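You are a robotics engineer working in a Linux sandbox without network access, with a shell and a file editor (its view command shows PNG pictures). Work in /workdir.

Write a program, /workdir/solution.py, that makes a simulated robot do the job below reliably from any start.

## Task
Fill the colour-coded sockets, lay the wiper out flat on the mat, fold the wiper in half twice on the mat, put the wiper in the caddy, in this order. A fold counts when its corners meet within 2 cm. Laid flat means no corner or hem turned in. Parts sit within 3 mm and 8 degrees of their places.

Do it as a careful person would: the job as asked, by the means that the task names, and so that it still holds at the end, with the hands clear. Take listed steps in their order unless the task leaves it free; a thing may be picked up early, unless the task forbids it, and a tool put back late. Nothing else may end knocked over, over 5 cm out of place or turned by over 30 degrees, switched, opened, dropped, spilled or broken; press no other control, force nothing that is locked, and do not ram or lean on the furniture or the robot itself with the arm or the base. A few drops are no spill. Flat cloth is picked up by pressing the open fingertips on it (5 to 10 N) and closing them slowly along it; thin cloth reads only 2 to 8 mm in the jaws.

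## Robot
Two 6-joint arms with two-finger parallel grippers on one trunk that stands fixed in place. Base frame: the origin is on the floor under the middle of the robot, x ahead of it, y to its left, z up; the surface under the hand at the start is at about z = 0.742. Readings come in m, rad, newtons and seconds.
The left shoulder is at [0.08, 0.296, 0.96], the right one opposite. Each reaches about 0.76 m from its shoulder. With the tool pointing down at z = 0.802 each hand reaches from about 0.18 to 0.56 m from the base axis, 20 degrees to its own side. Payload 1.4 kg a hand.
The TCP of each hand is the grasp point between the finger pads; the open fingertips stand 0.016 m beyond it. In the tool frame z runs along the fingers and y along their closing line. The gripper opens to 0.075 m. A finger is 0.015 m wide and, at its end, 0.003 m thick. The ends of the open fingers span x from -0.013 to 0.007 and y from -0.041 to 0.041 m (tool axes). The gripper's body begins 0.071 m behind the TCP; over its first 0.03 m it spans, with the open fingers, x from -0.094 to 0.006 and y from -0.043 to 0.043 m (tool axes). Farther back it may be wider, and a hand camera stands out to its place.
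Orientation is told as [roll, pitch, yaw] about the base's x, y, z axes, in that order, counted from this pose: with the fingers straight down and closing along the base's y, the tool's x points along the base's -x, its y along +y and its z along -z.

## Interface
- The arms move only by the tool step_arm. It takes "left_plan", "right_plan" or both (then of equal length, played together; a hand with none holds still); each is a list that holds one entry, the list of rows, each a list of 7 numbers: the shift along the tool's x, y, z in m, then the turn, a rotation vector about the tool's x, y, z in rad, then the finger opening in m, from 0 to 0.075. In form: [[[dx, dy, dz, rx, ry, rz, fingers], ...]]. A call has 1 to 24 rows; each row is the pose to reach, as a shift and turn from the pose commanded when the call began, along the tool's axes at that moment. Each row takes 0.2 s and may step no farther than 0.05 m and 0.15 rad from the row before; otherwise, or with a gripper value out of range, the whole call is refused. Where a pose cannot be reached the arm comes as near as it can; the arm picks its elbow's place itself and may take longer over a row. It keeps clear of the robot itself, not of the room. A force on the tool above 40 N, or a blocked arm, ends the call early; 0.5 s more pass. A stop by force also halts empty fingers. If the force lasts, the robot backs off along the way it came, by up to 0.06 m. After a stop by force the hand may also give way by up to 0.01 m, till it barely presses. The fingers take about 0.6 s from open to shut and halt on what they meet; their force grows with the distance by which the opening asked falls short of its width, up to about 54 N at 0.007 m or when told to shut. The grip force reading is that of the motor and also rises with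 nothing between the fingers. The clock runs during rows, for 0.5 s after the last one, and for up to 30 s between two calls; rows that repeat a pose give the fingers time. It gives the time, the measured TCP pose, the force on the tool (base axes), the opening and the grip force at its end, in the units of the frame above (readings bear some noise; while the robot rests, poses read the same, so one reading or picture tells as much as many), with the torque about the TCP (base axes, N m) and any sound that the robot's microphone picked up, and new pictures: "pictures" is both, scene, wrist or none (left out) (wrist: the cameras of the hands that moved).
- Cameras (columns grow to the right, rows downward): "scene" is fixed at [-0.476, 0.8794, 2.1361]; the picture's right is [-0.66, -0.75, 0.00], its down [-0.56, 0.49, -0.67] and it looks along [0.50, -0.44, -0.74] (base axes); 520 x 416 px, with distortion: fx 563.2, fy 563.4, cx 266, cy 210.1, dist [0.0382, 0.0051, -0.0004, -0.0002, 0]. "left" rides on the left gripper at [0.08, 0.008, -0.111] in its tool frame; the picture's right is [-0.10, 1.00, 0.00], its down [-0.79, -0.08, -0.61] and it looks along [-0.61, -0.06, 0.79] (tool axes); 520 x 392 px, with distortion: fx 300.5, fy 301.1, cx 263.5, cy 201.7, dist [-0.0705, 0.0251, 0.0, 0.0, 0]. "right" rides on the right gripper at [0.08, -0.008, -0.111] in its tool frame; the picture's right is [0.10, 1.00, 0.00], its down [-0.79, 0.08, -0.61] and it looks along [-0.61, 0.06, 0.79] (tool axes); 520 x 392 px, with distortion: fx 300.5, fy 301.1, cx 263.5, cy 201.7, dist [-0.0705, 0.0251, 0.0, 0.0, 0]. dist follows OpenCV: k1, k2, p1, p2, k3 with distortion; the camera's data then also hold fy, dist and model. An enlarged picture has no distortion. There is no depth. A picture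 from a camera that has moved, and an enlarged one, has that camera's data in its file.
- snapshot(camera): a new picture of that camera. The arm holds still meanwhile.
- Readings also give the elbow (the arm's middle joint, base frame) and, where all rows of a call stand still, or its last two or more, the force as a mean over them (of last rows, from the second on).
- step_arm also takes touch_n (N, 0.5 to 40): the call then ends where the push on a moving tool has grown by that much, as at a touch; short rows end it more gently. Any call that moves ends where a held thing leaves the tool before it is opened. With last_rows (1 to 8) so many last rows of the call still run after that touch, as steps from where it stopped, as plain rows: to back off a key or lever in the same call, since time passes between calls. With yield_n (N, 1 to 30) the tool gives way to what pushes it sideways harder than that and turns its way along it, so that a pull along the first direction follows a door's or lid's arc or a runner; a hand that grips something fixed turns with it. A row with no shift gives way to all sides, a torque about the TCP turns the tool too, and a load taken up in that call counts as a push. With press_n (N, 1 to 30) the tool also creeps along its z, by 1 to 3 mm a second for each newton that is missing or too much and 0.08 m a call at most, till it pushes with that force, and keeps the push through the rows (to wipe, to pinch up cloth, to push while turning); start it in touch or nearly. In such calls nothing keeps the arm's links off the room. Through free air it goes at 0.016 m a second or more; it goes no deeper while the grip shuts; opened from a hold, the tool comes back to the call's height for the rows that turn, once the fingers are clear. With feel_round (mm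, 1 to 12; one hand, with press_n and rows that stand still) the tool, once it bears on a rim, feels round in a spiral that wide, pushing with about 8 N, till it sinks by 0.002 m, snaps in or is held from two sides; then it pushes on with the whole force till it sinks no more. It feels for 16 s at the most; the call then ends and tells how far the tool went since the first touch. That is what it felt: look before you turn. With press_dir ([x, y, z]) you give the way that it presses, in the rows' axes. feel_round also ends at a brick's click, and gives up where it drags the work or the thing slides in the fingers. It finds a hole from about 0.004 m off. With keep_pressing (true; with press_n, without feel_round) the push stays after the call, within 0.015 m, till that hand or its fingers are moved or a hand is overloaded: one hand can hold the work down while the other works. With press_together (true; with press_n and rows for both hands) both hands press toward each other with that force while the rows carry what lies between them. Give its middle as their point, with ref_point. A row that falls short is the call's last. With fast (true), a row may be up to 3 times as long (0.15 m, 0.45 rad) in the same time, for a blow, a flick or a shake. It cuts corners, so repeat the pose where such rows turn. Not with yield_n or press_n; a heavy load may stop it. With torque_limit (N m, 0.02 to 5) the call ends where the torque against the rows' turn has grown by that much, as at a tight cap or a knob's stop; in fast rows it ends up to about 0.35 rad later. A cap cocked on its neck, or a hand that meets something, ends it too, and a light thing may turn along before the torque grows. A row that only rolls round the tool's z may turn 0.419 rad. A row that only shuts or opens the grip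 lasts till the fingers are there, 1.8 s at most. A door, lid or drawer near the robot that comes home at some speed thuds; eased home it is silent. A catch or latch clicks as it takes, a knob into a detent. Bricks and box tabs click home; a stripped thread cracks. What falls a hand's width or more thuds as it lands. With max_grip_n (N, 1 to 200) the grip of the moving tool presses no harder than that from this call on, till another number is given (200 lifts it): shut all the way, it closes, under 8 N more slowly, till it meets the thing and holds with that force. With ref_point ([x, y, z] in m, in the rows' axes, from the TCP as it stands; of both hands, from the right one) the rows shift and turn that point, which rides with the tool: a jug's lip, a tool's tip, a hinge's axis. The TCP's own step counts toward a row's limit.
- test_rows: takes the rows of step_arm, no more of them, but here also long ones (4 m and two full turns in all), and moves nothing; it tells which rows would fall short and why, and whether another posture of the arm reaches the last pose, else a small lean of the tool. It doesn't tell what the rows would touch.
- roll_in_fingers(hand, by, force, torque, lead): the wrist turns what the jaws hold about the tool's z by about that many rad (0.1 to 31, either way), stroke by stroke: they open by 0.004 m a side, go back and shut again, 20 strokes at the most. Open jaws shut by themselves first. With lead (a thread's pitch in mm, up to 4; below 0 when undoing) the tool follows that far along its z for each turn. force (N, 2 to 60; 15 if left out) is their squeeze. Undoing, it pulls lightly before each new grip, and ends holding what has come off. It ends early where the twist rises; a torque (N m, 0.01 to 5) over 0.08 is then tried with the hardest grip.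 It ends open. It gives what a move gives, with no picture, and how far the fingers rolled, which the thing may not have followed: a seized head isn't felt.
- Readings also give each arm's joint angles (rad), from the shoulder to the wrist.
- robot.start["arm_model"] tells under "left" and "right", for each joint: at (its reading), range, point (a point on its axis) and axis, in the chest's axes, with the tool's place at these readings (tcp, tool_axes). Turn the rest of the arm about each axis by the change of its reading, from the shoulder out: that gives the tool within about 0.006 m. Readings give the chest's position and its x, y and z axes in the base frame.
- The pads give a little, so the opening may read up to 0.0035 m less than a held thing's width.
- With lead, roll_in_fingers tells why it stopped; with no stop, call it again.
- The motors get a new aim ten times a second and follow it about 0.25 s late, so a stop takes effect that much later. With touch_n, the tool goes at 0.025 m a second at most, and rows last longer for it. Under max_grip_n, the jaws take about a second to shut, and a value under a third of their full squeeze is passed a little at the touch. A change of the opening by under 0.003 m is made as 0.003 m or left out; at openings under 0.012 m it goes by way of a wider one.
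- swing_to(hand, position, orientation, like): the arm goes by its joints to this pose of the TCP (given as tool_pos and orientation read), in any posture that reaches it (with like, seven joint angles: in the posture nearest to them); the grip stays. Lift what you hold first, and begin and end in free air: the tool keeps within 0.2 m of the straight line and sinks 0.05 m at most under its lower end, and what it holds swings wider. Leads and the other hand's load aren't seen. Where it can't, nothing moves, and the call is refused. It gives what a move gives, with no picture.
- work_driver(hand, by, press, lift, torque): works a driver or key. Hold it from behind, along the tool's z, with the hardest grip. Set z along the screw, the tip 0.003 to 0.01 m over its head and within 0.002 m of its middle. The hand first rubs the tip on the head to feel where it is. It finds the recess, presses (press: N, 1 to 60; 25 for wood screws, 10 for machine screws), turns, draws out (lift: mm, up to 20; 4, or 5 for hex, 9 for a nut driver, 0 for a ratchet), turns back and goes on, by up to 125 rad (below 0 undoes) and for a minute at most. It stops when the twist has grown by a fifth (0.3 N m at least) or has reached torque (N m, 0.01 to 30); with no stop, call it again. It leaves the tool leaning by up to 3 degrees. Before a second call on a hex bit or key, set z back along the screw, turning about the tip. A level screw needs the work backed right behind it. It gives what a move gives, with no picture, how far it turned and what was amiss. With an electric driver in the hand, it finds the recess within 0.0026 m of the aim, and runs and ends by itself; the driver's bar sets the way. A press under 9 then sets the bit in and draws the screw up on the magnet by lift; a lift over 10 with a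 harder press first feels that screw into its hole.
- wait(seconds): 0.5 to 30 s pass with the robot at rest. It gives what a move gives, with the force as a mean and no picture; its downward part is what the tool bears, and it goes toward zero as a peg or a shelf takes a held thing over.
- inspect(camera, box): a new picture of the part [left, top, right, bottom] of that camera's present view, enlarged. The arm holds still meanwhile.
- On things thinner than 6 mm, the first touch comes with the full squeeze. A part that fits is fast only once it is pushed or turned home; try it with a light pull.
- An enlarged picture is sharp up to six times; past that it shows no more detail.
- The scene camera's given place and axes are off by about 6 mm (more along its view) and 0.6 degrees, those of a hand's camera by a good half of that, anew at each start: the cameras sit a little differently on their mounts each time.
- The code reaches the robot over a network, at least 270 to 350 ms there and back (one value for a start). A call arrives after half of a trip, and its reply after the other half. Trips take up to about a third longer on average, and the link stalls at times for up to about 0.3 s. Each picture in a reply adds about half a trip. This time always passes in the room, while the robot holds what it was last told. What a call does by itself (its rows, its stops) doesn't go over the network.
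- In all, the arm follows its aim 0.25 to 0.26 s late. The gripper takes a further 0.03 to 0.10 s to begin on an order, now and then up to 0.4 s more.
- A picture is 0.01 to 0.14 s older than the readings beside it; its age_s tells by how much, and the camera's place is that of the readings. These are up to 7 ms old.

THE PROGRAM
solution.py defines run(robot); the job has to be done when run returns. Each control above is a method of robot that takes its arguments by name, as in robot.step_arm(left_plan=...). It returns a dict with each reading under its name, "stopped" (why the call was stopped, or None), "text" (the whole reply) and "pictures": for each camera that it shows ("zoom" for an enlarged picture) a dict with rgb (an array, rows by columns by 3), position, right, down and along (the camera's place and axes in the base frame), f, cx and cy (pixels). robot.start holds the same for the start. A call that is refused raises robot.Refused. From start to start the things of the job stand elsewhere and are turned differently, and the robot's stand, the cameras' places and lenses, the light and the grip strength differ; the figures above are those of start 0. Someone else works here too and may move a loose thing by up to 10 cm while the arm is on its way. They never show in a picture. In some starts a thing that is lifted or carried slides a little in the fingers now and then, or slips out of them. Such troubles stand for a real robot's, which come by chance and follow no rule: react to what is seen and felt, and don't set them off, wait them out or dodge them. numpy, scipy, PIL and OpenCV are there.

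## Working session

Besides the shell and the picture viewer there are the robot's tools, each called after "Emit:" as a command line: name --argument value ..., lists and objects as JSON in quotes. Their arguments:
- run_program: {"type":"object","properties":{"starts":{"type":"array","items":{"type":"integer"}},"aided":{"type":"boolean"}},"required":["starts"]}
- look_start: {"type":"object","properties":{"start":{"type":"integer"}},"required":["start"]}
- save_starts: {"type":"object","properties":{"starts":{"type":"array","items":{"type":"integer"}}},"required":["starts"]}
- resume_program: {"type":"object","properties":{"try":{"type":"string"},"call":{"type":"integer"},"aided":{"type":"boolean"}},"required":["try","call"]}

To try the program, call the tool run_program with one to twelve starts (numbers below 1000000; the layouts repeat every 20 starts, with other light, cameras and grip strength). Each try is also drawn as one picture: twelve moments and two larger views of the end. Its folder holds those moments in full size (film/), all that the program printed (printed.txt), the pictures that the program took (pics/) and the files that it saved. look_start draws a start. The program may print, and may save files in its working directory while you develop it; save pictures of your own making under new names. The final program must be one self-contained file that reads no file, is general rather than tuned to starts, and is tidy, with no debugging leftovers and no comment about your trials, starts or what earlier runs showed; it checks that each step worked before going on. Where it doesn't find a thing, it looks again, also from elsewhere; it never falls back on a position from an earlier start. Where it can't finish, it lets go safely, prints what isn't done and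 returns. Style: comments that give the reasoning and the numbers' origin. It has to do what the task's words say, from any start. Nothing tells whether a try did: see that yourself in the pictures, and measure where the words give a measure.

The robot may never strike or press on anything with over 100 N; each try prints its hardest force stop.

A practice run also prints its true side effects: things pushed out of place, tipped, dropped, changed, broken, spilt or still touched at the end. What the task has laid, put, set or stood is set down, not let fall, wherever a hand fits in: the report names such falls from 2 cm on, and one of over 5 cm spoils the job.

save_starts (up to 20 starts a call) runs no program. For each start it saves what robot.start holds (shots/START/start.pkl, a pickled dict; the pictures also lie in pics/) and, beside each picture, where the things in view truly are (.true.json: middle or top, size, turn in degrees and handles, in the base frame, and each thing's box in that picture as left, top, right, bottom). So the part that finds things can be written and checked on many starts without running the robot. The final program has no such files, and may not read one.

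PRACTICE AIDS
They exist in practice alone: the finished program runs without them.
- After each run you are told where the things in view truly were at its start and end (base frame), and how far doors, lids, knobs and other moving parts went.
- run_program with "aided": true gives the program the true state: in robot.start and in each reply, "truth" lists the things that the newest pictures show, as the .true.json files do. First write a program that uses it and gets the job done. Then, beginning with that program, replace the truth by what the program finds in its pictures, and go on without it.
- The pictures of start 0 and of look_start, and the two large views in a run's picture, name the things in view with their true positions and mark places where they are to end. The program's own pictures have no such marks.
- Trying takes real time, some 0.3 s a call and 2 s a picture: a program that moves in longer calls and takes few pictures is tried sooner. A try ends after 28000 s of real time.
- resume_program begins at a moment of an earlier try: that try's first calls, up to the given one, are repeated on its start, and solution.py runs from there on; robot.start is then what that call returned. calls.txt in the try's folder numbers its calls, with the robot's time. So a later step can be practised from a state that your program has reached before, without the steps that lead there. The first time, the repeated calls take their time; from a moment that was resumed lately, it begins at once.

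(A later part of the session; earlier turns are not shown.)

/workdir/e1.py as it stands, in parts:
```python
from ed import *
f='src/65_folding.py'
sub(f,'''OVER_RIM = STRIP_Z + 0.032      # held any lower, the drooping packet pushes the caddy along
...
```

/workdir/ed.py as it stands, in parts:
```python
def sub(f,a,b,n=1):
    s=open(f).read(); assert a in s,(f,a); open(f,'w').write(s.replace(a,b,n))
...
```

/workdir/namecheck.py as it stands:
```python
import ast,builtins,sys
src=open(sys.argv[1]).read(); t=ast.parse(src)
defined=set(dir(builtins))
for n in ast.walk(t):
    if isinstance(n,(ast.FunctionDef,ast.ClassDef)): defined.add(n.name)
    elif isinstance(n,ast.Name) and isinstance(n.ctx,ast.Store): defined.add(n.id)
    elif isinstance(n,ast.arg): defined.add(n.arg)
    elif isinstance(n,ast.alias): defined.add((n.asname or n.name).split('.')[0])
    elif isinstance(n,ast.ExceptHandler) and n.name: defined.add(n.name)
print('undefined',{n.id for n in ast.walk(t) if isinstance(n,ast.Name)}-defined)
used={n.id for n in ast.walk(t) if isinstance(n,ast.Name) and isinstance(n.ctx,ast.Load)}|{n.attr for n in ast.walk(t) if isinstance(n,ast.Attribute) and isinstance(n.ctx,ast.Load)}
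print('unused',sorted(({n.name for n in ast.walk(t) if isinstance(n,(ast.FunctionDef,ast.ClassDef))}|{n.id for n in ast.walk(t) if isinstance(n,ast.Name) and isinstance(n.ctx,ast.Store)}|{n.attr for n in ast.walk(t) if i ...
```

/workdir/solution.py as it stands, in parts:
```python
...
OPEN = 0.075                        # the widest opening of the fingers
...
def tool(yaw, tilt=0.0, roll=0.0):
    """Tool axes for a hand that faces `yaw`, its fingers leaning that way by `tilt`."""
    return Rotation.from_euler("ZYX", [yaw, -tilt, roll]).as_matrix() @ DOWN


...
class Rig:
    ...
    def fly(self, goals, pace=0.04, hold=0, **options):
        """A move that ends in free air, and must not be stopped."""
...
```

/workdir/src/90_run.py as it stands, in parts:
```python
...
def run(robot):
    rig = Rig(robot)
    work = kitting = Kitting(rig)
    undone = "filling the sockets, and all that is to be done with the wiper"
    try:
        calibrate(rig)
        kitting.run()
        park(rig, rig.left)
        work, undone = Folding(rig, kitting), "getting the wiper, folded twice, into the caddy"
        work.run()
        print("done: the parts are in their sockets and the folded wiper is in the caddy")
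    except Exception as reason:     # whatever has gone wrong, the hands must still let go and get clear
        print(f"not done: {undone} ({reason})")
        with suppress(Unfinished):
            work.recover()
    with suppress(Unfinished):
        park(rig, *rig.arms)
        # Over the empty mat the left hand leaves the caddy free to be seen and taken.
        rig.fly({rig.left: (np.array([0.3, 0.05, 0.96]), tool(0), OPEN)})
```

```bash
cd /workdir && sed -n 1520,1880p solution.py
```

```text
        grid = plane_grid(near, 0.4, 0.002)
        seen, red = red_on_plane(cameras, at(grid, z))
        pieces = ndimage.label(opened(red, 1))[0]
        largest = pieces == np.bincount(pieces.ravel(), minlength=2)[1:].argmax() + 1
        # Highlights on ridges are too pale to count as red; the slits and holes that they leave are filled.
        cloth = ndimage.binary_fill_holes(ndimage.binary_closing(largest, disc(4)))
        self.z, self.area = z, cloth.sum() * 0.002 ** 2
        self.found = self.area > 0.004      # the red gauge shows a third of that at most
        if not self.found:
            return
        around = grown(cloth, 1) & ~cloth
        self.points, self.unseen = grid[cloth], grid[around & ~seen]
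        self.hem = grid[around & seen | cloth & grown(around & seen, 1)]

        box = cv2.boxPoints(cv2.minAreaRect(self.points.astype(np.float32))).astype(float)
        self.corners = box[np.argsort(np.arctan2(*(box - box.mean(0)).T[::-1]))]
        for scale in (0.008, 0.003):
            self.fit_sides(scale)
        self.centre = self.corners.mean(0)

    def depths(self, points):
        """How far points lie inside each side."""
        inward = across(unit(np.roll(self.corners, -1, 0) - self.corners))
        return ((points[..., None, :] - self.corners) * inward).sum(-1)

    def fit_sides(self, scale):
        depths, lines = self.depths(self.hem), []
        for i, (a, b) in enumerate(zip(self.corners, np.roll(self.corners, -1, 0))):
            mine = depths.argmin(1) == i
            share, depth = (self.hem[mine] - a) @ (b - a) / dist(a, b) ** 2, depths[mine, i]
            ends = least_squares(lambda e: np.r_[e[0] + share * (e[1] - e[0]) - depth, 0.3 * e], [0, 0],
                                 loss="soft_l1", f_scale=scale, x_scale=0.01).x
            lines.append(np.cross(*at([a, b] + ends[:, None] * across(unit(b - a)), 1.0)))
        crossings = np.cross(np.roll(lines, 1, 0), lines)
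        self.corners = crossings[:, :2] / crossings[:, 2:]

    def facing(self, ahead):
        """Orders the corners near left, near right, far right, far left, looking about along `ahead`."""
        first = np.argmax(unit(self.corners - np.roll(self.corners, 1, 0)) @ -ahead)
        self.corners = near_left, near_right, far_right, far_left = np.roll(self.corners, -first, 0)
        along, aside = far_left + far_right - near_left - near_right, near_left + far_left - near_right - far_right
        self.size = np.array([dist(along, 0), dist(aside, 0)]) / 2
        self.ahead = unit(unit(along) - across(unit(aside)))
        self.left = across(self.ahead)
        return self

    def flaw(self):
        """How far the hem strays from the figure, and how much of each corner is missing."""
        return np.abs(self.depths(self.hem).min(1)).max(), dist(self.points[:, None], self.corners).min(0)

    def folds(self):
        """How often the wiper is folded, going by its size; None if it lies askew or crumpled."""
        stray, missing = self.flaw()
        for folds, size in enumerate((WIPER, WIPER * [0.5, 1], WIPER / 2)):
            if np.all(np.abs(self.size - size) < 0.016) and stray < 0.03 and missing.max() < 0.03:
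                return folds
        return None

    def agrees(self, camera):
        """Whether a later picture still shows the wiper here, to within 8 mm."""
        grid, z = plane_grid(self.centre, 0.3, 0.004), self.z
        seen, red = red_on_plane([camera], at(grid, z))
        seen &= dist(grid, camera.p[:2]) < 1.2 * (camera.p[2] - z)
        depth = self.depths(grid).min(-1)
        # Folds stand up to 22 mm high, and so hide more of the mat than they lie on.
        raised = self.depths(camera.on_plane(camera.pixel(at(grid, z)), z + 0.022)).min(-1)
        # Where it catches the light it is paler, yet still redder than the table or the mat.
        pale = camera.sample(tints(smooth(camera.rgb, 0.7))[0], at(grid, z)) > 0.25
        wrong = seen & np.where(red, np.maximum(depth, raised) < -0.008, ~pale & (depth > 0.008)) & (depth > -0.04)
        return wrong.sum() < 40


# ---------------------------------------------------------------------------------------------
# Steps 2 to 4: the wiper is laid out, folded twice and put away
# ---------------------------------------------------------------------------------------------

# Least widths in the fingers.  Empty they read 0, and each layer of cloth adds about 1 mm.
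TWO_LAYERS, THREE_LAYERS, FOUR_LAYERS = 0.0012, 0.0028, 0.0035
OVER_RIM = STRIP_Z + 0.032      # held any lower, the drooping packet pushes the caddy along


def touching(xy, R):
    """Where the fingertips rest on cloth; a leaning tip meets it with its edge, 7 mm off its line."""
    return at(xy, MAT_Z + 0.001 + 0.007 * abs(R[2, 0]))


def facing_in(ahead, side, lean=0.0):
    """Axes of a hand that faces the other one and closes along `ahead`; leaning that way, it reaches farther.

    Tilted by 0.45, the two grippers' bodies stay 3 cm apart when their tips are 13 cm apart.
    """
    return turn(-lean * at(across(ahead), 0)) @ tool(angle_of(-side * across(ahead)), 0.45)


def polyline(corners, steps):
    """Rows along straight pieces between corners, no entry changing by more than its step."""
    corners = np.array(corners, float)
    return [row for a, b in zip(corners, corners[1:])
            for row in np.linspace(a, b, int(np.max(np.abs(b - a) / steps)) + 2)[1:]]


class Folding:
    def __init__(self, rig, kitting):
        self.rig, self.kitting = rig, kitting
        self.near_edge, self.right_edge = rig.mat - MAT_HALF
        self.place = rig.mat + [-0.03, -0.33]       # where the wiper is expected
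        self.ahead = np.array([1.0, 0.0])           # about the direction of its long side as it lay flat
        self.z = HEM_Z                              # the height of its outline
        self.smoothed = 0                           # the packet's hems have been flattened at so many corners
        self.askew = False                          # its top hem has been seen to fall short
        self.caddy_seen = False                     # since the packet was last moved toward it
        self.mishaps = 0                            # moves in a row that have gone wrong
        self.scoops = 0                             # grips that have missed some of the packet's layers
        self.nudges = 0                             # moves of the packet where it has caught on the caddy
        self.short = np.inf                         # by how much its top hem fell short before the last pull

    # -- Looking

    def view(self, arm, target):
        """A picture with the target in the part of it that the fingers leave free; after a mishap, from elsewhere."""
        yaw, height = arm.outward(target) + (0, -0.3, 0.5)[self.mishaps % 3], 0.96 - 0.02 * (self.mishaps % 3)
        for tilt in np.arange(-0.1, 0.7, 0.1):
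            R = tool(yaw, tilt)
            p = at(target + target - arm.camera_at(at(target, height), R).on_plane([260, 120], MAT_Z), height)
            while p[0] < 0.25:      # keeps the camera off the robot's own deck
                p[0] += 0.01
            if arm.ease(p, R) > 0.03:
                self.rig.fly({arm: (p, R, OPEN)}, hold=1)
                return [self.rig.look(arm)]
        return []

    def survey(self):
        """Finds the wiper, and looks from more places until its whole hem has been seen."""
        arm, z = self.rig.left if self.place[1] > self.rig.mat[1] + 0.06 else self.rig.right, self.z
        self.clear_for(arm)
        cameras = self.view(arm, self.place)
        search = [self.place + shift for shift in ([0, -0.2], [0.15, 0], [0, 0.2], [-0.15, 0])] + [self.rig.mat]
        for _ in range(8):
            outline = Outline(cameras, self.place, z) if cameras else None
            if outline and outline.found:
                self.place = outline.centre
                if len(outline.unseen) < 4:
                    break
                # The next view is aimed where most of the hem is still hidden.
                target = outline.unseen[(dist(outline.unseen[:, None], outline.unseen) < 0.1).sum(1).argmax()]
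            elif search:
                target = search.pop(0)
            cameras += self.view(arm, target)
        if not (outline and outline.found):
            raise Unfinished("the wiper is nowhere to be seen")
        self.ahead = outline.facing(self.ahead).ahead
        return outline

    def clear_for(self, arm):
        other = self.rig.right if arm is self.rig.left else self.rig.left
        if other.pose[0][1] * other.side < 0.4:
            park(self.rig, other)

    # -- Touching

    def hover(self, spots, opening, outline):
        """Goes above {arm: (place, axes)}, and checks from there that the wiper is still as the outline has it."""
        self.rig.fly({arm: (at(xy, MAT_Z + 0.06), R, opening) for arm, (xy, R) in spots.items()}, hold=1)
        cameras = [self.rig.look(arm) for arm in spots]
        if not all(outline.agrees(camera) for camera in cameras):
            raise Unfinished("the wiper is no longer where it was")
        return cameras

    def press(self, spots, opening, force):
        """Sets open fingertips down at {arm: (place, axes)}; returns the places commanded."""
        self.rig.fly({arm: (touching(xy, R) + 0.012 * UP, R, opening) for arm, (xy, R) in spots.items()}, pace=0.015)
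        aims = {arm: touching(xy + 0.7 * (xy - arm.pose[0][:2]), R) for arm, (xy, R) in spots.items()}
        self.go({arm: [(aims[arm], R, opening, force * share) for share in (0, 0.3, 0.6, 1, 1)]
                 for arm, (_, R) in spots.items()})
        return aims

    def go(self, paths):
        stopped = self.rig.follow(paths)
        if stopped:
            raise Unfinished(f"a move with the wiper was cut short: {stopped}")

    def close(self, paths):
        """Like go, for closing fingers: a pleat that buckles between them can pass for a lost hold and end the call."""
        for _ in range(4):
            if not self.rig.follow(paths):
                return
            gap = max(min(arm.width for arm in paths), 0)
            paths = {arm: [row for row in path if row[2] <= gap] for arm, path in paths.items()}

    def pinch(self, spots, opening, force, sound, shift=(0, 0)):
        """Presses on the wiper and closes slowly along it, while the hands move by `shift`.

        Unless each hand's hold is then `sound`, the fingers smooth the cloth out again.
        """
        aims = self.press(spots, opening, force)

        def paths(rows):
            return {arm: [(aims[arm] + at(shift, 0) * (1 - gap / opening), R, gap, force * share)
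                          for gap, share in rows] for arm, (_, R) in spots.items()}

        self.close(paths([(opening, 1)] + polyline([(opening, 1), (0, 1)], 0.0045) + [(0, 1)] * 3))
        if not all([sound(arm) for arm in spots]):
            self.rig.follow(paths(polyline([(0, 1), (opening, 1), (opening, 0)], [0.0045, 0.5])))
            raise Unfinished("the fingers didn't catch a clean pleat")
        self.go(paths([(0, 0.5), (0, 0)]))

    def even_pleat(self, arm):
        """Whether the hem lies flat on both sides of the shut fingers; a fingertip can ruck up a second pleat."""
        p, R = arm.pose
        steps = plane_grid([0, 0.025], [0.04, 0.02], 0.001)
        red = red_on_plane([self.rig.look(arm)], at(p[:2] + steps @ unit(R[:2, [1, 0]].T), HEM_Z))[1]
        hem = (red * steps[..., 1]).max(1)[np.abs(steps[:, 0, 0]) > 0.012]
        return arm.width > TWO_LAYERS and np.ptp(hem) < 0.009

    def check_hold(self, arms):
        for arm in arms:
            if arm.width < TWO_LAYERS:
                raise Unfinished(f"the {arm.name} hand has no hold on the wiper")

    def rise(self, *arms):
        self.rig.withdraw(arms, 0.8, pace=0.015)

    def tilt_for(self, arm, spots, turns):
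        """The yaws and the least tilt with which a hand follows these spots on the mat and turns."""
        yaws = turns + np.mean([arm.outward(xy) for xy in spots] - turns)
        some = np.linspace(0, len(spots) - 1, 4).astype(int)
        return yaws, max(arm.least_tilt([at(spots[i], MAT_Z), at(spots[i], MAT_Z + 0.06)], yaws[i]) for i in some)

    def rub(self, arm, way, opening):
        """Sets open fingertips down, takes them through a list of (place, axes) pressing lightly, and lifts them."""
        self.press({arm: way[0]}, opening, 3)
        self.go({arm: [(touching(xy, R), R, opening, 3) for xy, R in way]})
        # Friction leaves the soft arm about 8 mm behind.
        xy, R = way[-1]
        beyond = touching(2 * xy - arm.pose[0][:2], R), R, opening, 3
        self.go({arm: [beyond, beyond, (touching(xy, R), R, opening, 0)]})
        self.rise(arm)

    def drag(self, arm, outline, spots, yaws, tilt, opening):
        """Slides the wiper under open fingertips, which go through the spots and yaws.

        They hold it better than the mat does, so it follows them like a card.
        """
        way = [(xy, tool(yaw, tilt)) for xy, yaw in zip(spots, yaws)]
        self.clear_for(arm)
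        self.hover({arm: way[0]}, opening, outline)
        self.rub(arm, way, opening)
        self.place = spots[-1] + turned(outline.centre - spots[0], yaws[-1] - yaws[0])
        self.ahead = turned(outline.ahead, yaws[-1] - yaws[0])

    def slide(self, outline, offset, stations):
        """Slides the folded wiper, held at an offset from its centre, through (x, y, turn) stations."""
        stations = [(*outline.centre, 0)] + stations
        rows = np.array(stations[:1] + polyline(stations, [0.015, 0.015, 0.08]))
        spots = rows[:, :2] + turned(offset, rows[:, 2])
        plans = {arm: self.tilt_for(arm, spots, rows[:, 2]) for arm in self.rig.arms}
        arm = min(plans, key=lambda arm: plans[arm][1] + 0.05 * arm.side)   # the right one is farther from the parts
        self.drag(arm, outline, spots, *plans[arm], OPEN)

    def tow(self, outline, goal, angle):
        """Draws the flat wiper to a goal and turns it by an angle.

        One layer buckles if it is pushed or twisted.  So it is held far to the front, at a spot
        behind which it swings by the angle of its own accord, as a trailer does.
        """
        holds = plane_grid([0, 0], outline.size / 2 - 0.026, 0.01).reshape(-1, 2) @ [outline.ahead, outline.left]
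        travels = goal + turned(holds, angle) - outline.centre - holds
        shares = np.linspace(0, 1, int(dist(travels, 0).max() / 0.015) + 3)
        spots, turns = outline.centre + holds + shares[:, None, None] * travels, np.zeros((len(shares), len(holds)))
        for i in range(1, len(shares)):
            # 0.008 m2 stands for the wiper's size; it comes from summing the friction over its area.
            levers = (across(turned(holds, turns[i - 1])) * travels).sum(1) * shares[1]
            turns[i] = turns[i - 1] + levers / (0.008 + dist(holds, 0) ** 2)
        # A pressing fingertip can catch on the mat's edge, so a hold ends before it would cross that.
        inside = (MAT_HALF - np.abs(spots - self.rig.mat)).min(-1)
        free = (inside * np.sign(inside[0]) > 0.019) & (spots[..., 0] > self.near_edge + 0.02)
        ends = np.cumprod(free & (dist(spots, self.rig.right.foot) < 0.61), 0).sum(0) - 1
        lead, length = (holds * unit(travels)).sum(1), dist(travels, 0) * shares[ends]
        cost = np.abs(angle - turns[ends, np.arange(len(ends))]) - 8 * lead * length + 20 * np.maximum(0.03 - lead, 0)
        usable = np.nonzero((ends > 0) & (length > 0.015))[0]
        for i in usable[np.argsort(cost[usable])][:60:3]:
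            way = spots[:ends[i] + 1, i]
            yaws, tilt = self.tilt_for(self.rig.right, way, turns[:ends[i] + 1, i])
            if tilt < 0.7:
                return self.drag(self.rig.right, outline, way, yaws, tilt, 0.016)
        raise Unfinished("the wiper is out of reach")

    # -- Step 2: flat on the mat

    def lay_out(self, outline):
        """One move toward the flat wiper's place on the mat; says whether it is there already.

        A hem that meets the mat's 2 mm step head on is turned under.  So one corner is lifted over
        the step, and the hem then climbs it slantwise, starting from that corner.
        """
        mat = self.rig.mat
        # At x = 0.48 both hands reach it well and have room to lay the first fold toward the robot.
        goal = np.array([np.clip(0.48, mat[0] - 0.04, mat[0] + 0.04), mat[1] - 0.03])
        # The left hand has the longer way to its hem, and is to get there with 2.5 cm to spare.
        R = facing_in(heading(0), 1)
        while goal[1] < mat[1] and self.rig.left.ease(at(goal + [0.022, 0.096], MAT_Z), R) < 0.03:
            goal[1] += 0.005
        angle, onto = angle_of(outline.ahead), outline.corners[[0, 3], 1] - self.right_edge
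        if dist(outline.centre, goal) < 0.025 and abs(angle) < 0.15:
            return True
        # The far corner leads if it is the nearer to the mat, unless it would have to be lifted out of reach.
        end = 1 if angle > 0 and (onto[1] > 0.004 or mat[0] < 0.5) else -1

        def slanted(least, x, pick, depth):
            """Tows until the hem slants by `least`, with the corner that `pick` picks so deep on the mat."""
            slant = end * max(end * angle, least) - angle
            offsets = turned(outline.corners - outline.centre, slant)
            self.tow(outline, np.array([max(x, self.near_edge + 0.02 - offsets[:, 0].min()),
                                        self.right_edge + depth - pick(offsets[[0, 3], 1])]), slant)

        # Drawn by its near corner, the wiper swings toward the table's edge; by its far one, out of reach.
        x = self.near_edge + 0.21 if end > 0 else goal[0]
        if onto.min() > 0.01:
            self.tow(outline, goal, -angle)
        elif onto.max() > 0.06:         # there is room for the fingers on the mat
            slanted(max(abs(angle), 0.3) + 0.1, outline.centre[0], min, 0.04)
        elif onto.max() > 0.004:
            slanted(0.3, outline.centre[0], max, 0.095)
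        elif onto.max() < -0.06 or end * angle < 0.05 or end * (outline.centre[0] - x) > 0.04:
            slanted(0.15, x, max, -0.025)
        else:
            self.lift_corner(outline, end, 0.07 - onto.max())
        return False

    def stretch(self, outline):
        """Draws a pleat out of the unfolded wiper, by one end of the side that has lost most length."""
        arm, ends, options = self.rig.right, np.roll(outline.corners, -1, 0), []
        lost = WIPER[[1, 0, 1, 0]] - dist(outline.corners, ends)
        a, b = outline.corners[lost.argmax()], ends[lost.argmax()]
        for end, way in ((a, unit(a - b)), (b, unit(b - a))):
            spots = end + 0.03 * across(unit(b - a)) + np.linspace(-0.04, lost.max() - 0.02, 7)[:, None] * way
            yaws, tilt = self.tilt_for(arm, spots, np.zeros(len(spots)))
            inside = (MAT_HALF - np.abs(spots - self.rig.mat)).min(1)
            options.append((min((inside * np.sign(inside[0])).min(), 0.04) - 0.1 * tilt, spots, yaws, tilt))
        self.drag(arm, outline, *max(options, key=lambda option: option[0])[1:], 0.016)

    def lift_corner(self, outline, end, by):
        """Pinches up the near (-1) or far (1) left corner, and lays it down again farther to the left."""
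        arm, left, yaw = self.rig.right, outline.left, angle_of(outline.ahead)
        corner, inset = outline.corners[3 * (end > 0)], 0.022 * end * outline.ahead + 0.027 * left
        swing = 2.5 * end * by      # rad a metre: see tow
        R = tool(yaw, max(arm.least_tilt([at(corner - inset + [0, k * by], MAT_Z + z) for z in (0, 0.06)],
                                         yaw + k * swing) for k in (0, 1)))
        camera, = self.hover({arm: (corner - inset, R)}, 0.04, outline)
        xy = corner_seen(camera, corner, unit(inset)) - inset
        self.pinch({arm: (xy, R)}, 0.04, 7, lambda arm: arm.width > TWO_LAYERS, -0.02 * left)
        start = xy - 0.02 * left
        goal, R_goal = start + [0, by], turn(swing * UP) @ R
        rows = polyline([(*start, 0.004, 0), (*start, 0.024, 0), (*(goal - [0, 0.01]), 0.024, swing),
                         (*goal, 0.014, swing), (*goal, 0.004, swing)], [0.01, 0.01, 0.008, 0.1])
        self.go({arm: [(at(row, MAT_Z + row[2]), turn(row[3] * UP) @ R, 0) for row in rows]})
        # Opening under pressure, the outer finger draws the pleat out again; the hand moves on to take up slack.
        rows = polyline([(0, 0), (0, 5), (0.04, 5), (0.04, 0)], [0.004, 1.5])
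        self.go({arm: [(touching(goal + gap / 2 * (turned(left, swing) + [0, 0.7]), R_goal), R_goal, gap, force)
                       for gap, force in rows]})
        self.rise(arm)
```

```bash
cd /workdir && sed -n 1880,2230p solution.py
```

```text
        self.rise(arm)
        self.place, self.ahead = outline.centre + [swing / 8, by / 2], turned(outline.ahead, swing)

    # -- Step 3: the folds

    def lean_for(self, spots, ahead, height):
        return max(arm.least_lean([at(xy, MAT_Z + height)], lambda lean: facing_in(ahead, arm.side, lean))
                   for arm, xy in spots.items())

    def fold_first(self, outline):
        """Lifts the wiper by the middles of its long hems, so that the halves hang together, and lays it down."""
        rig, ahead = self.rig, outline.ahead
        # The near half goes underneath and loses 2 to 8 mm on the way, most on the left; the holds make up for it.
        spots = {rig.left: outline.corners[[0, 3]].mean(0) - 0.025 * outline.left + 0.0035 * ahead,
                 rig.right: outline.corners[[1, 2]].mean(0) + 0.025 * outline.left + 0.001 * ahead}
        top = max(self.near_edge + 0.22 - outline.centre[0], 0.01)
        lean = self.lean_for({arm: xy + top * ahead for arm, xy in spots.items()}, ahead, 0.18)

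        def holds(lean):
            return {arm: (xy, facing_in(ahead, arm.side, lean)) for arm, xy in spots.items()}

        self.hover(holds(self.lean_for(spots, ahead, 0.06)), 0.04, outline)
        self.pinch(holds(0), 0.04, 7, self.even_pleat)
        # The halves hang 14 to 17 cm long.  Their hems are first brushed along the mat until they trail, and
        # then kept taut on the way down; set down slack, the lower hem would be rolled under.
        way = [(0, 0.18), (0, 0.17), (0.07, 0.137), (0.12, 0.1), (0.165, 0.052), (0.19, 0.015), (0.21, 0.006)]
        rows = polyline([(0, 0.005, 0)] + [(top - back, height, lean * (1 - back / 0.21)) for back, height in way],
                        [0.011, 0.011, 0.1])
        self.go({arm: [(at(xy + shift * ahead, MAT_Z + height), facing_in(ahead, arm.side, lean), 0)
                       for shift, height, lean in rows] for arm, xy in spots.items()})
        self.check_hold(spots)
        rig.grip({arm: 0.04 for arm in spots}, rows=4)
        self.rise(*spots)
        self.place = outline.centre + (top - 0.135) * ahead

    def turn_strip(self, outline):
        """Slides the strip to where the second fold is made: pointing ahead, its open side to the left."""
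        # Nearer than 0.26 the hands would meet the robot's deck; farther left, the parts in their sockets.
        goal = np.array([max(0.26, self.near_edge + 0.015) + WIPER[1] / 2, self.rig.mat[1]])
        angle = np.pi / 2 - angle_of(outline.ahead)
        if dist(outline.centre, goal) < 0.014 and abs(angle) < 0.1:
            return True
        # While it turns, its corners are to stay on the mat.
        pivot = np.maximum(goal, self.rig.mat - MAT_HALF + 0.175)
        stations = [(*pivot, 0), (*pivot, angle)] if abs(angle) > 0.3 else []
        self.slide(outline, np.zeros(2), stations + [(*goal, angle)])
        return False

    def fold_second(self, outline):
        """Carries the strip's near end over onto its far end."""
        rig, ahead, left = self.rig, -outline.left, outline.ahead
        near, far = outline.corners[[3, 0]].mean(0), outline.corners[[2, 1]]
        opening = 0.04      # of the fingers; as much cloth goes into the pleat, and comes out of it again

        def hands(middle, left):
            return {arm: middle + arm.side * (outline.size[0] / 2 - 0.021) * left for arm in rig.arms}

        def poses(middle, left, height, lean, gap):
            return {arm: (at(xy, MAT_Z + height), facing_in(-across(left), arm.side, lean), gap)
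                    for arm, xy in hands(middle, left).items()}

        def swing(shares, end, end_left, lean):
            """An arch 7.5 cm high, well within the 10 cm of cloth between the fingers and the fold."""
            path = [poses(start + k * (end - start), unit(left + k * (end_left - left)),
                          0.006 + 0.008 * k + 0.15 * np.sqrt(k - k * k), lean * k, 0) for k in shares]
            self.go({arm: [row[arm] for row in path] for arm in rig.arms})
            self.check_hold(rig.arms)

        # The inner fingers pin the strip and the outer ones, from 5 mm beyond it, push its hem toward
        # them: so both layers buckle.
        start = near + (opening - 0.005) * ahead
        holds = {arm: (xy, facing_in(ahead, arm.side, 0.05))
                 for arm, xy in hands(start - opening / 2 * ahead, left).items()}
        self.hover(holds, opening, outline)
        self.pinch(holds, opening, 8, lambda arm: arm.width > THREE_LAYERS, opening / 2 * ahead)
        shares = (1 - np.cos(np.linspace(0, np.pi, 25)[1:])) / 2
        swing(shares[:11], far.mean(0) - opening * ahead, left, 0)

        # Pinching draws the far end a centimetre or two out of place, so it is measured again from half way.
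        far = np.array([corner_seen(rig.look(arm), xy, unit(ahead + arm.side * left))
                        for arm, xy in zip(rig.arms, far)])
        end_left = unit(far[0] - far[1])
        ahead = -across(end_left)
        end = far.mean(0) - opening * ahead
        swing(shares[11:], end, end_left, self.lean_for(hands(end, end_left), ahead, 0.012))

        # The hem stands up between the fingers.  The near one stays in front of it while they open, and
        # then passes on above it, so that it springs out flat.
        lean = self.lean_for(hands(end + 0.036 * ahead, end_left), ahead, 0.04)
        for shift, height in (0.002, 0.016), (0.013, 0.028):
            middle = at(end + shift * ahead, height) + 0.045 / 2 * at(np.cos(lean) * ahead, np.sin(lean))
            rig.fly(poses(middle[:2], end_left, middle[2], lean, 0.045), pace=0.005)
        rig.fly(poses(end, end_left, 0.13, lean, None))
        self.place, self.z, self.smoothed = end - 0.015 * ahead, PACKET_Z, 0

    def turn_packet(self, outline):
        """Turns the packet so that its last fold faces the tray; says whether it does already."""
        angle = wrap(self.kitting.caddy.yaw - angle_of(outline.ahead))
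        if abs(angle) < 0.3:
            return True
        self.slide(outline, np.zeros(2), [(*outline.centre, angle)])
        return False

    def pin(self, arm, side, spot, outline, tilt, stages):
        """Pins the packet with a hand's left (1) or right (-1) fingertip.

        Returns the path on which that one stays while the other goes through (opening, roll, force) stages.
        """
        yaw, (gap, roll, force) = angle_of(outline.ahead), stages[0]
        middle, R = spot - side * gap / 2 * outline.left, tool(yaw, tilt, roll)
        self.rig.fly({arm: (at(middle, MAT_Z + 0.035), R, gap)})
        tip = self.press({arm: (middle, R)}, gap, force)[arm] + side * gap / 2 * R[:, 1] + 0.0035 * UP
        rows = [(tool(yaw, tilt, roll), gap, force) for gap, roll, force in polyline(stages, [0.004, 0.05, 1.5])]
        return {arm: [(tip - side * gap / 2 * R[:, 1], R, gap, force) for R, gap, force in rows]}

    def flatten_hem(self, outline, end):
        """Takes out what the pinch leaves in the upper layers at the near (-1) or far (1) corner.

        A ruck is brushed out to the hem.  A kink 15 mm from the hem, pressed flat, springs back to 45 degrees, so
        it is bent the other way: one fingertip holds the hem down and draws it toward the other, raising an arch.
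        """
        rig, arm, left, yaw = self.rig, self.rig.right, outline.left, angle_of(outline.ahead)
        hem = outline.corners[1 + (end > 0)] - 0.016 * end * outline.ahead
        tilt = max(arm.least_tilt([at(hem + inset * left, MAT_Z + z) for z in (0, 0.06)], yaw, roll=roll)
                   for inset, roll in ((0.07, -0.15), (0.03, 0)))

        def stroke(spot, *stages):
            self.go(self.pin(arm, 1, spot, outline, tilt, stages))
            rig.withdraw([arm], MAT_Z + 0.035, pace=0.015)

        self.clear_for(arm)
        self.hover({arm: (hem, tool(yaw, tilt))}, 0.012, outline)
        for _ in range(3):
            # These rolls keep the brushing finger 3 mm above the pinning one, just touching the top layer.
            stroke(hem + OPEN * left, (0.012, -0.15, 4), (0.03, -0.1, 4), (OPEN, -0.05, 4), (OPEN, -0.05, 4),
                   (OPEN, -0.05, 0))
            # The stroke can take the whole packet along by a centimetre, so its edge is measured again too.
            rig.fly({arm: (at(hem, MAT_Z + 0.06), tool(yaw, tilt), 0.012)}, hold=1)
            camera = rig.look(arm)
            hem = edge_seen(camera, hem, -left)
            top = top_hem_seen(camera, hem, left, 0.032)
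            if dist(top, hem) < 0.014:
                break
        stroke(top + 0.033 * left, (0.012, -0.15, 4), (0.034, -0.15, 4), (0.034, 0, 4), (0.034, 0, 4),
               (0.023, 0, 4), (0.023, 0, 4), (0.034, 0, 4), (0.034, 0, 0))
        self.rise(arm)

    # -- Step 4: into the caddy

    def tray_plan(self):
        """How far along the tray the packet is to lie, and the hand's tilts on the mat and in the tray.

        A tilted hand reaches farther, but its camera then hangs low over the parts in their sockets.
        """
        arm, caddy, things, options = self.rig.left, self.kitting.caddy, self.kitting.things(), []
        way = (-0.05, OVER_RIM), (0, STRIP_Z + 0.01), (0.04, TRAY_Z + 0.01), (0.07, TRAY_Z + 0.006)
        for along in np.arange(0.13, 0.195, 0.01):      # the packet then has a centimetre to spare at each end
            def tilt(aside, least):
                points = [at(caddy.place([along, aside]), z) for z in (TRAY_Z, OVER_RIM)]
                return arm.least_tilt(points, caddy.yaw, least)

            first = tilt(-0.135, 0)
            last = tilt(0.075, tilt(-0.05, max(first - 0.2, 0)))    # a greater change would twist the packet
            room = min(hand_room(at(caddy.place([along, aside]), z), tool(caddy.yaw, last), 0.03, things)
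                       for aside, z in way)
            options.append((min(room, 0.02) - 0.1 * first - 0.1 * abs(along - 0.15), along, first, last))
        return max(options)[1:]

    def line_up(self, outline):
        """Slides the packet abreast of the tray, with room for a leaning hand; says whether it is there already."""
        caddy = self.kitting.caddy
        goal, angle = caddy.place([self.tray_plan()[0], -0.355]), wrap(caddy.yaw - angle_of(outline.ahead))
        if np.all(np.abs(caddy.local(outline.centre) - caddy.local(goal)) < [0.015, 0.02]) and abs(angle) < 0.12:
            return True
        self.slide(outline, -0.025 * outline.ahead, [(*goal, angle)])
        return False

    def scoop(self, outline):
        """Takes the packet by its last fold.

        The fold is a loop whose tip stands 7 mm off the mat.  One finger slides under it like a
        spatula and the other comes down on it, so that no layer is shifted against another.
        """
        rig, arm, left, yaw = self.rig, self.rig.left, outline.left, angle_of(outline.ahead)
        fold = outline.corners[[0, 3]].mean(0) - 0.012 * (self.scoops % 2) * outline.ahead
        # Rolled by 0.9, the gripper's body just clears the mat.  For more reach it comes in slantwise, not
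        # tilted: a raised corner of the fingertip would dent the loop instead of passing under it.
        slant = arm.least_lean([at(fold - 0.035 * left, z) for z in (MAT_Z, OVER_RIM)],
                               lambda slant: tool(yaw + slant, 0, -0.9))
        R = tool(yaw + slant, 0, -0.9)
        self.clear_for(arm)
        camera, = self.hover({arm: (fold + 0.02 * left, R)}, 0.028, outline)
        edge = edge_seen(camera, fold, left)
        clearance = 0 if self.scoops else 0.001     # of the lower fingertip; pressed on the mat, it would dig in

        def pose(gap, under, lag):
            return touching(edge - under * left, R) + clearance * UP - gap / 2 * R[:, 1] + lag, R, gap

        lag = np.zeros(3)
        for height in (0.008, 0.001):
            rig.fly({arm: pose(0.028, -0.01, lag + height * UP)}, pace=0.012)
            lag += 0.7 * (pose(0.028, -0.01, height * UP)[0] - arm.pose[0])
        rows = polyline([(0.028, -0.01), (0.028, 0.018), (0, 0.026)], [0.0045, 0.004])
        self.close({arm: [pose(*row, lag) for row in rows + rows[-1:] * 3]})
        # Of a blunt loop the fingers may catch only the outer layer, which the carry then draws askew.  But
        # each grip shifts it a little too, so after two misses that has to do.
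        if arm.width < (THREE_LAYERS if self.scoops < 2 else TWO_LAYERS):
            self.scoops += 1
            self.go({arm: [pose(*row, lag) for row in rows[::-1]]})
            raise Unfinished("the fingers didn't catch all the wiper's layers")

    def put_away(self, outline):
        """Draws the packet by its last fold over the tray's rim, and lays it down inside."""
        rig, arm, caddy = self.rig, self.rig.left, self.kitting.caddy
        along, first, last = self.tray_plan()
        self.scoop(outline)

        def clear(p, R, gap):
            """The pose, raised until the hand keeps off the parts."""
            while hand_room(p, R, gap, self.kitting.things()) < 0.008:
                p = p + 0.002 * UP
            return p, R, gap

        def inside(aside, z, tilt):
            return at(caddy.place([along, aside]), z), tool(caddy.yaw, tilt)

        aside = 0.058 if arm.width > FOUR_LAYERS else 0.07      # from a thin hold, the packet trails farther behind
        poses = [(at(arm.pose[0], MAT_Z + 0.008), arm.pose[1]), inside(-0.135, OVER_RIM, first),
                 inside(-0.05, OVER_RIM, last), inside(aside, TRAY_Z + 0.01, last)]
        self.caddy_seen = False
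        self.go({arm: [clear(*pose, 0) for pose in glide(poses, 0.012)]})
        self.check_hold([arm])
        # The inner finger stays where it is, and the outer one stops short of the wall.
        rig.move({arm: clear(*inside(aside + 0.008, TRAY_Z + 0.01, last), 0.02)}, pace=0.006, hold=2)
        self.rise(arm)
        self.place = caddy.place([along, 0])

    def settle(self, outline):
        """Slides a packet that lies across the rim on into the tray or, if it is mostly outside, back."""
        arm, caddy = self.rig.left, self.kitting.caddy
        self.nudges += 1
        if self.nudges > 4:
            raise Unfinished("the wiper won't lie within the tray")
        along, first, last = self.tray_plan()
        here, aside = caddy.local(outline.centre)
        # It is held 4 cm off its middle, away from the rim, and no nearer to the parts than when it is put in.
        hold, goal, tilt = (0.04, 0.04, last) if aside > -0.1 else (-0.04, -0.25, first)
        rows = [(max(here, along), min(aside + hold, 0.06), 0),
                (along + max(along - here, 0), goal, wrap(caddy.yaw - angle_of(outline.ahead)))]
        rows = np.array(rows[:1] + polyline(rows, [0.015, 0.015, 0.08]))
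        spots, yaws = caddy.place(rows[:, :2]), caddy.yaw + rows[:, 2] - rows[-1, 2] / 2
        tilt = arm.least_tilt([at(xy, MAT_Z + z) for xy in spots[[0, -1]] for z in (0, 0.06)], caddy.yaw, tilt)
        self.drag(arm, outline, spots, yaws, tilt, 0.02)

    def even_up(self, outline):
        """Draws the top layers out to the hem if the carry has shifted them; says whether they are even already.

        The tray's floor, unlike the mat, holds the bottom layer better than the layers hold one another.  The
        fingers press on the packet's middle: near the open corner they would take the second layer along.
        """
        rig, arm, caddy, left = self.rig, self.rig.left, self.kitting.caddy, outline.left
        hem, yaw = outline.corners[2] - 0.025 * outline.ahead, angle_of(outline.ahead)
        points = [at(hem + inset * left, MAT_Z + z) for inset in (0, 0.06) for z in (0, 0.06)]
        rig.fly({arm: (at(hem, MAT_Z + 0.06), tool(yaw, arm.least_tilt(points, yaw)), 0.012)}, hold=1)
        camera = rig.look(arm)
        hem = edge_seen(camera, hem, -left)
        short = (top_hem_seen(camera, hem, left, 0.054) - hem) @ left
        # The top corner stands about 13 mm high, which leaves 15 mm of the task's 2 cm.
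        self.askew = short > 0.015
        # A step that a pull hardly changes lies between the two top layers; more pulls would draw both too far.
        if short < 0.008 or short > self.short - 0.004:
            return True
        here, aside = caddy.local(outline.centre)
        start = caddy.place([max(here, self.tray_plan()[0]), aside])       # no nearer to the parts than when put in
        end = start - (short + 0.004) * left      # the top layer follows the fingers with 5 mm of lag
        tilt = arm.least_tilt([at(xy, MAT_Z + z) for xy in (start, end) for z in (0, 0.06)], caddy.yaw)
        spots = np.array([start] + polyline([start, end], 0.006))
        self.drag(arm, outline, spots, np.full(len(spots), caddy.yaw), tilt, 0.012)
        self.short = short
        return False

    # -- The order of the work

    def recover(self):
        """After a mishap: lowers what is still held, lets go of it and gets the hands clear."""
        rig = self.rig
        for arm in rig.arms:
            p, R = arm.pose
            if arm.gap < 0.005 and arm.width > 0.001:
                rig.move({arm: (at(p, min(p[2], self.kitting.floor_at(p) + 0.012)), R, 0)}, pace=0.012)
        rig.grip({arm: np.clip(arm.width, 0.03, OPEN) for arm in rig.arms}, rows=4)
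        self.rise(*rig.arms)
        rig.withdraw(rig.arms, 0.87)

    def advance(self):
        """Looks how far the work has got, and makes the next move; says whether it is all done."""
        outline, caddy = self.survey(), self.kitting.caddy
        folds = outline.folds()
        ready = self.smoothed == 2
        if ready and not self.caddy_seen:
            self.kitting.run()      # makes sure of the parts again, and finds where the caddy now stands
            self.caddy_seen = True
        on_caddy = ready and caddy.within(CADDY_BOX, outline.corners).any()
        if on_caddy and not caddy.within(TRAY_BOX, outline.corners, 0.005).all():
            self.settle(outline)
        elif on_caddy and not self.even_up(outline):
            return False
        elif folds is None and outline.area > 0.75 * WIPER.prod():
            self.stretch(outline)
        elif folds is None:
            raise Unfinished("the wiper lies neither flat nor evenly folded")
        elif folds == 0:
            if self.lay_out(outline):
                self.fold_first(outline)
        elif folds == 1:
            if self.turn_strip(outline):
                self.fold_second(outline)
        elif on_caddy:
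            return True
        elif not ready:
            if self.turn_packet(outline):
                self.flatten_hem(outline, (1, -1)[self.smoothed])
                self.smoothed += 1
        elif self.line_up(outline):
            self.put_away(outline)
        return False

    def run(self):
        """Lays the wiper out, folds it twice and puts it away; without mishaps that takes about 12 moves."""
        for _ in range(30):
            try:
                if self.mishaps:
                    self.recover()
                if self.advance():
                    break
                self.mishaps = 0
            except Unfinished as mishap:
                self.mishaps += 1
                if self.mishaps > 5:
                    raise
                print(f"trying again: {mishap}")
        else:
            raise Unfinished("the wiper's moves don't lead to the goal")
        if self.askew:
            raise Unfinished("it is in the caddy, but its corners were seen more than 2 cm apart")


# ---------------------------------------------------------------------------------------------
# The job
# ---------------------------------------------------------------------------------------------
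```

```bash
cd /workdir && python - <<'E'
import json,glob
for d in sorted(glob.glob('runs/191_start*')):
    f=sorted(glob.glob(d+'/pics/*scene.json'))
    j=json.load(open(f[0])); print(d,len(f),j.get('position'),j.get('along'))
E
cat cdev.py | head -80; cat c2.py
```

```text
runs/191_start112 2 [0.1811, 0.6656, 1.6369] [0.2361, -0.5082, -0.8282]
runs/191_start113 2 [0.1981, 0.7919, 1.3951] [0.1183, -0.766, -0.6318]
runs/191_start114 2 [-0.116, -0.384, 1.6591] [0.5037, 0.4663, -0.7272]
runs/191_start115 2 [-0.3842, 1.5196, 2.2972] [0.3532, -0.6565, -0.6665]
runs/191_start116 2 [0.1655, -0.459, 1.6705] [0.252, 0.4959, -0.831]
runs/191_start117 2 [0.084, 0.813, 1.386] [0.3031, -0.7241, -0.6196]
runs/191_start118 2 [0.2195, 0.8176, 1.5135] [0.2358, -0.634, -0.7365]
runs/191_start119 2 [-0.1527, 0.6536, 1.9607] [0.3456, -0.4185, -0.8399]
runs/191_start120 2 [0.2146, 0.7864, 1.4609] [0.0819, -0.6883, -0.7208]
runs/191_start121 2 [0.0123, 0.7646, 1.8474] [0.3122, -0.5564, -0.77]
runs/191_start122 2 [0.0894, 0.7874, 1.4969] [0.402, -0.5853, -0.7042]
runs/191_start123 2 [0.0144, -0.4559, 1.7143] [0.3442, 0.4467, -0.8258]
def truth(rig):
    rig.robot.inspect(camera='scene',box=[0,0,520,416]); t=rig.robot.truth['wiper']; W=np.array(t['own_corners']); W[:,:2]+=offset(rig); return W,t
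def now(rig): return max(o.get('time_s',0) for _,_,o in rig.robot.log)
def rep(rig,tag,o=None):
    W,t=truth(rig); s=f"{rig.robot.base+len(rig.robot.log)-1} {tag} t{now(rig):.0f} "+str(np.round((W-[0,0,MAT_Z])*1000).astype(int).tolist()).replace(' ','')+f" top{(t['top_z']-MAT_Z)*1e3:.0f} w{rig.left.width*1e3:.1f},{rig.right.width*1e3:.1f}"
    if o is not None:
        f,m=o.flaw(); s+=f" | size{(o.size*1e3).round().astype(int)} flaw{f*1e3:.0f} {(m*1e3).round().astype(int)} err{(dist(W[:,None,:2],o.corners).min(1)*1e3).round().astype(int)} uns{len(o.unseen)} folds{o.folds()}"
    open('trace.txt','a').write(s+'\n')
    if VERBOSE: print(s)
    return W
SUM=[]
LAST=[np.zeros((3,3))]
def _mark(self,tag,o=None):
    if tag=='z':
        if P.get('pics'): a=self.rig.left; u,v=a.camera_at(*a.pose).pixel(a.pose[0]); self.rig.look(a,[u-100,v-70,u+100,v+80])
        return
    if tag=='zz':
        for a in self.rig.arms if P.get('pics2') else (): u,v=a.camera_at(*a.pose).pixel(a.pose[0]); self.rig.look(a,[u-110,v-60,u+110,v+105])
        return
    if tag[:4]=='even' and not VERBOSE: SUM.append(tag); return
    W=rep(self.rig,tag,o); d=np.sort(dist(W[:,None],W).ravel())*1e3; top=(self.rig.robot.truth['wiper']['top_z']-MAT_Z)*1e3
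    if o is not None:
        k=o.folds(); s=f'F{top:.0f}' if k==0 else f'S{d[6]:.0f}' if k==1 else f'P{d[-1]:.0f}' if k==2 else '?'
        if k==2:
            D=np.c_[(W[[2,3,0],:2]-W[1,:2])@np.c_[-o.left,o.ahead],W[[2,3,0],2]-W[1,2]]*1e3
            if np.abs(D-LAST[0]).max()>2.5: LAST[0]=D; s+='('+'|'.join(','.join(f'{v:.0f}' for v in r) for r in D)+')'
        SUM.append(s)
    elif tag[:3] in('in ','eve'): SUM.append(tag)
    if tag=='p2' and not getattr(self,'_p2',0): snaps(self.rig)
    if tag=='p2': self._p2=1-getattr(self,'_p2',0)
    if SNAPS and o is None: snaps(self.rig)
Folding.mark=_mark
def snaps(rig):
    for a in rig.arms: rig.look(a)
VERBOSE=1; SNAPS=0
Outline.z=PACKET_Z
_pa=Folding.put_away
def _put(self,o):
    c0=np.array(self.rig.robot.truth['caddy']['centre'][:2])
    try: _pa(self,o)
    finally: truth(self.rig); SUM.append(f"cad{dist(c0,self.rig.robot.truth['caddy']['centre'][:2])*1e3:.0f}")
Folding.put_away=_put
Arm.casts=[]

Folding.mishaps=Folding.nudges=Folding.scoops=Folding.pulls=0; Folding.askew=False
def _after(name,f):
    g=getattr(Folding,name)
    def h(self,*a,**k):
        r=g(self,*a,**k)
        try: f(self,r,*a)
        except (TypeError,KeyError,AttributeError,IndexError,ValueError) as e: print('devbug',repr(e))
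        return r
    setattr(Folding,name,h)
_after('survey',lambda s,r: s.mark('seen',r))
_after('pinch',lambda s,r,*a: (SUM.append('[%.1f,%.1f]'%(s.rig.left.width*1e3,s.rig.right.width*1e3)),s.mark('pinched')))
_after('flatten_hem',lambda s,r,*a: s.mark('flattened'))
_ths=top_hem_seen
_after('scoop',lambda s,r,*a: (SUM.append('scoop%.1f'%(s.rig.left.width*1e3)),s.mark('scooped')))
def top_hem_seen(c,near,inward,reach):
    r=_ths(c,near,inward,reach); _CAMS[-1]['ref']=r,inward; SUM.append('h%.0f'%((r-near)@inward*1e3)); return r
VERBOSE=0
def startno(): return int(os.getcwd().split('start')[-1])
_adv=Folding.advance
def _advance(self):
    checkpoint(self.rig,'wiper'); return _adv(self)
Folding.advance=_advance
def experiment(tap):
    rig=begin(tap); r,l=rig.right,rig.left; tag=rig.tag
    try:
        if tag=='start': calibrate(rig); checkpoint(rig,'cal'); tag='cal'
        if tag=='cal':
            K=rig.kit=Kitting(rig); K.run(); park(rig,l); rig.fold=Folding(rig,K)
        rig.fold.run(); park(rig,l,r)
    except (SystemExit,Unfinished) as e: print('FAILED',e)
    finally: print(*SUM)
VAR=[dict()]
```

```bash
cd /workdir && PYTHONPATH=. python - <<'E'
from ed import sub
sub('src/90_run.py','''        # Over the empty mat the left hand leaves the caddy free to be seen and taken.
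        rig.fly({rig.left: (np.array([0.3, 0.05, 0.96]), tool(0), OPEN)})
''','''        if rig.scene.p[1] > 0:      # seen from the left, the parked hand would hide the finished caddy
            rig.fly({rig.left: (np.array([0.3, 0.05, 0.96]), tool(0), OPEN)})
''')
sub('src/65_folding.py','# the top layer follows the fingers with 5 mm of lag','# the top layer lags the fingers by that much or more')
E
cat src/*.py > solution.py && python namecheck.py solution.py; awk 'length>120' solution.py | wc -l; diff solution.py tmp/final_v2.py; grep -n -i -E "trial|start [0-9]|earlier run|debug|truth" solution.py
```

```text
undefined set()
unused ['_', '__init__']
0
2154c2154
<         end = start - (short + 0.004) * left      # the top layer lags the fingers by that much or more
---
>         end = start - (short + 0.004) * left      # the top layer follows the fingers with 5 mm of lag
2248,2249c2248,2249
<         if rig.scene.p[1] > 0:      # seen from the left, the parked hand would hide the finished caddy
<             rig.fly({rig.left: (np.array([0.3, 0.05, 0.96]), tool(0), OPEN)})
---
>         # Over the empty mat the left hand leaves the caddy free to be seen and taken.
>         rig.fly({rig.left: (np.array([0.3, 0.05, 0.96]), tool(0), OPEN)})
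```

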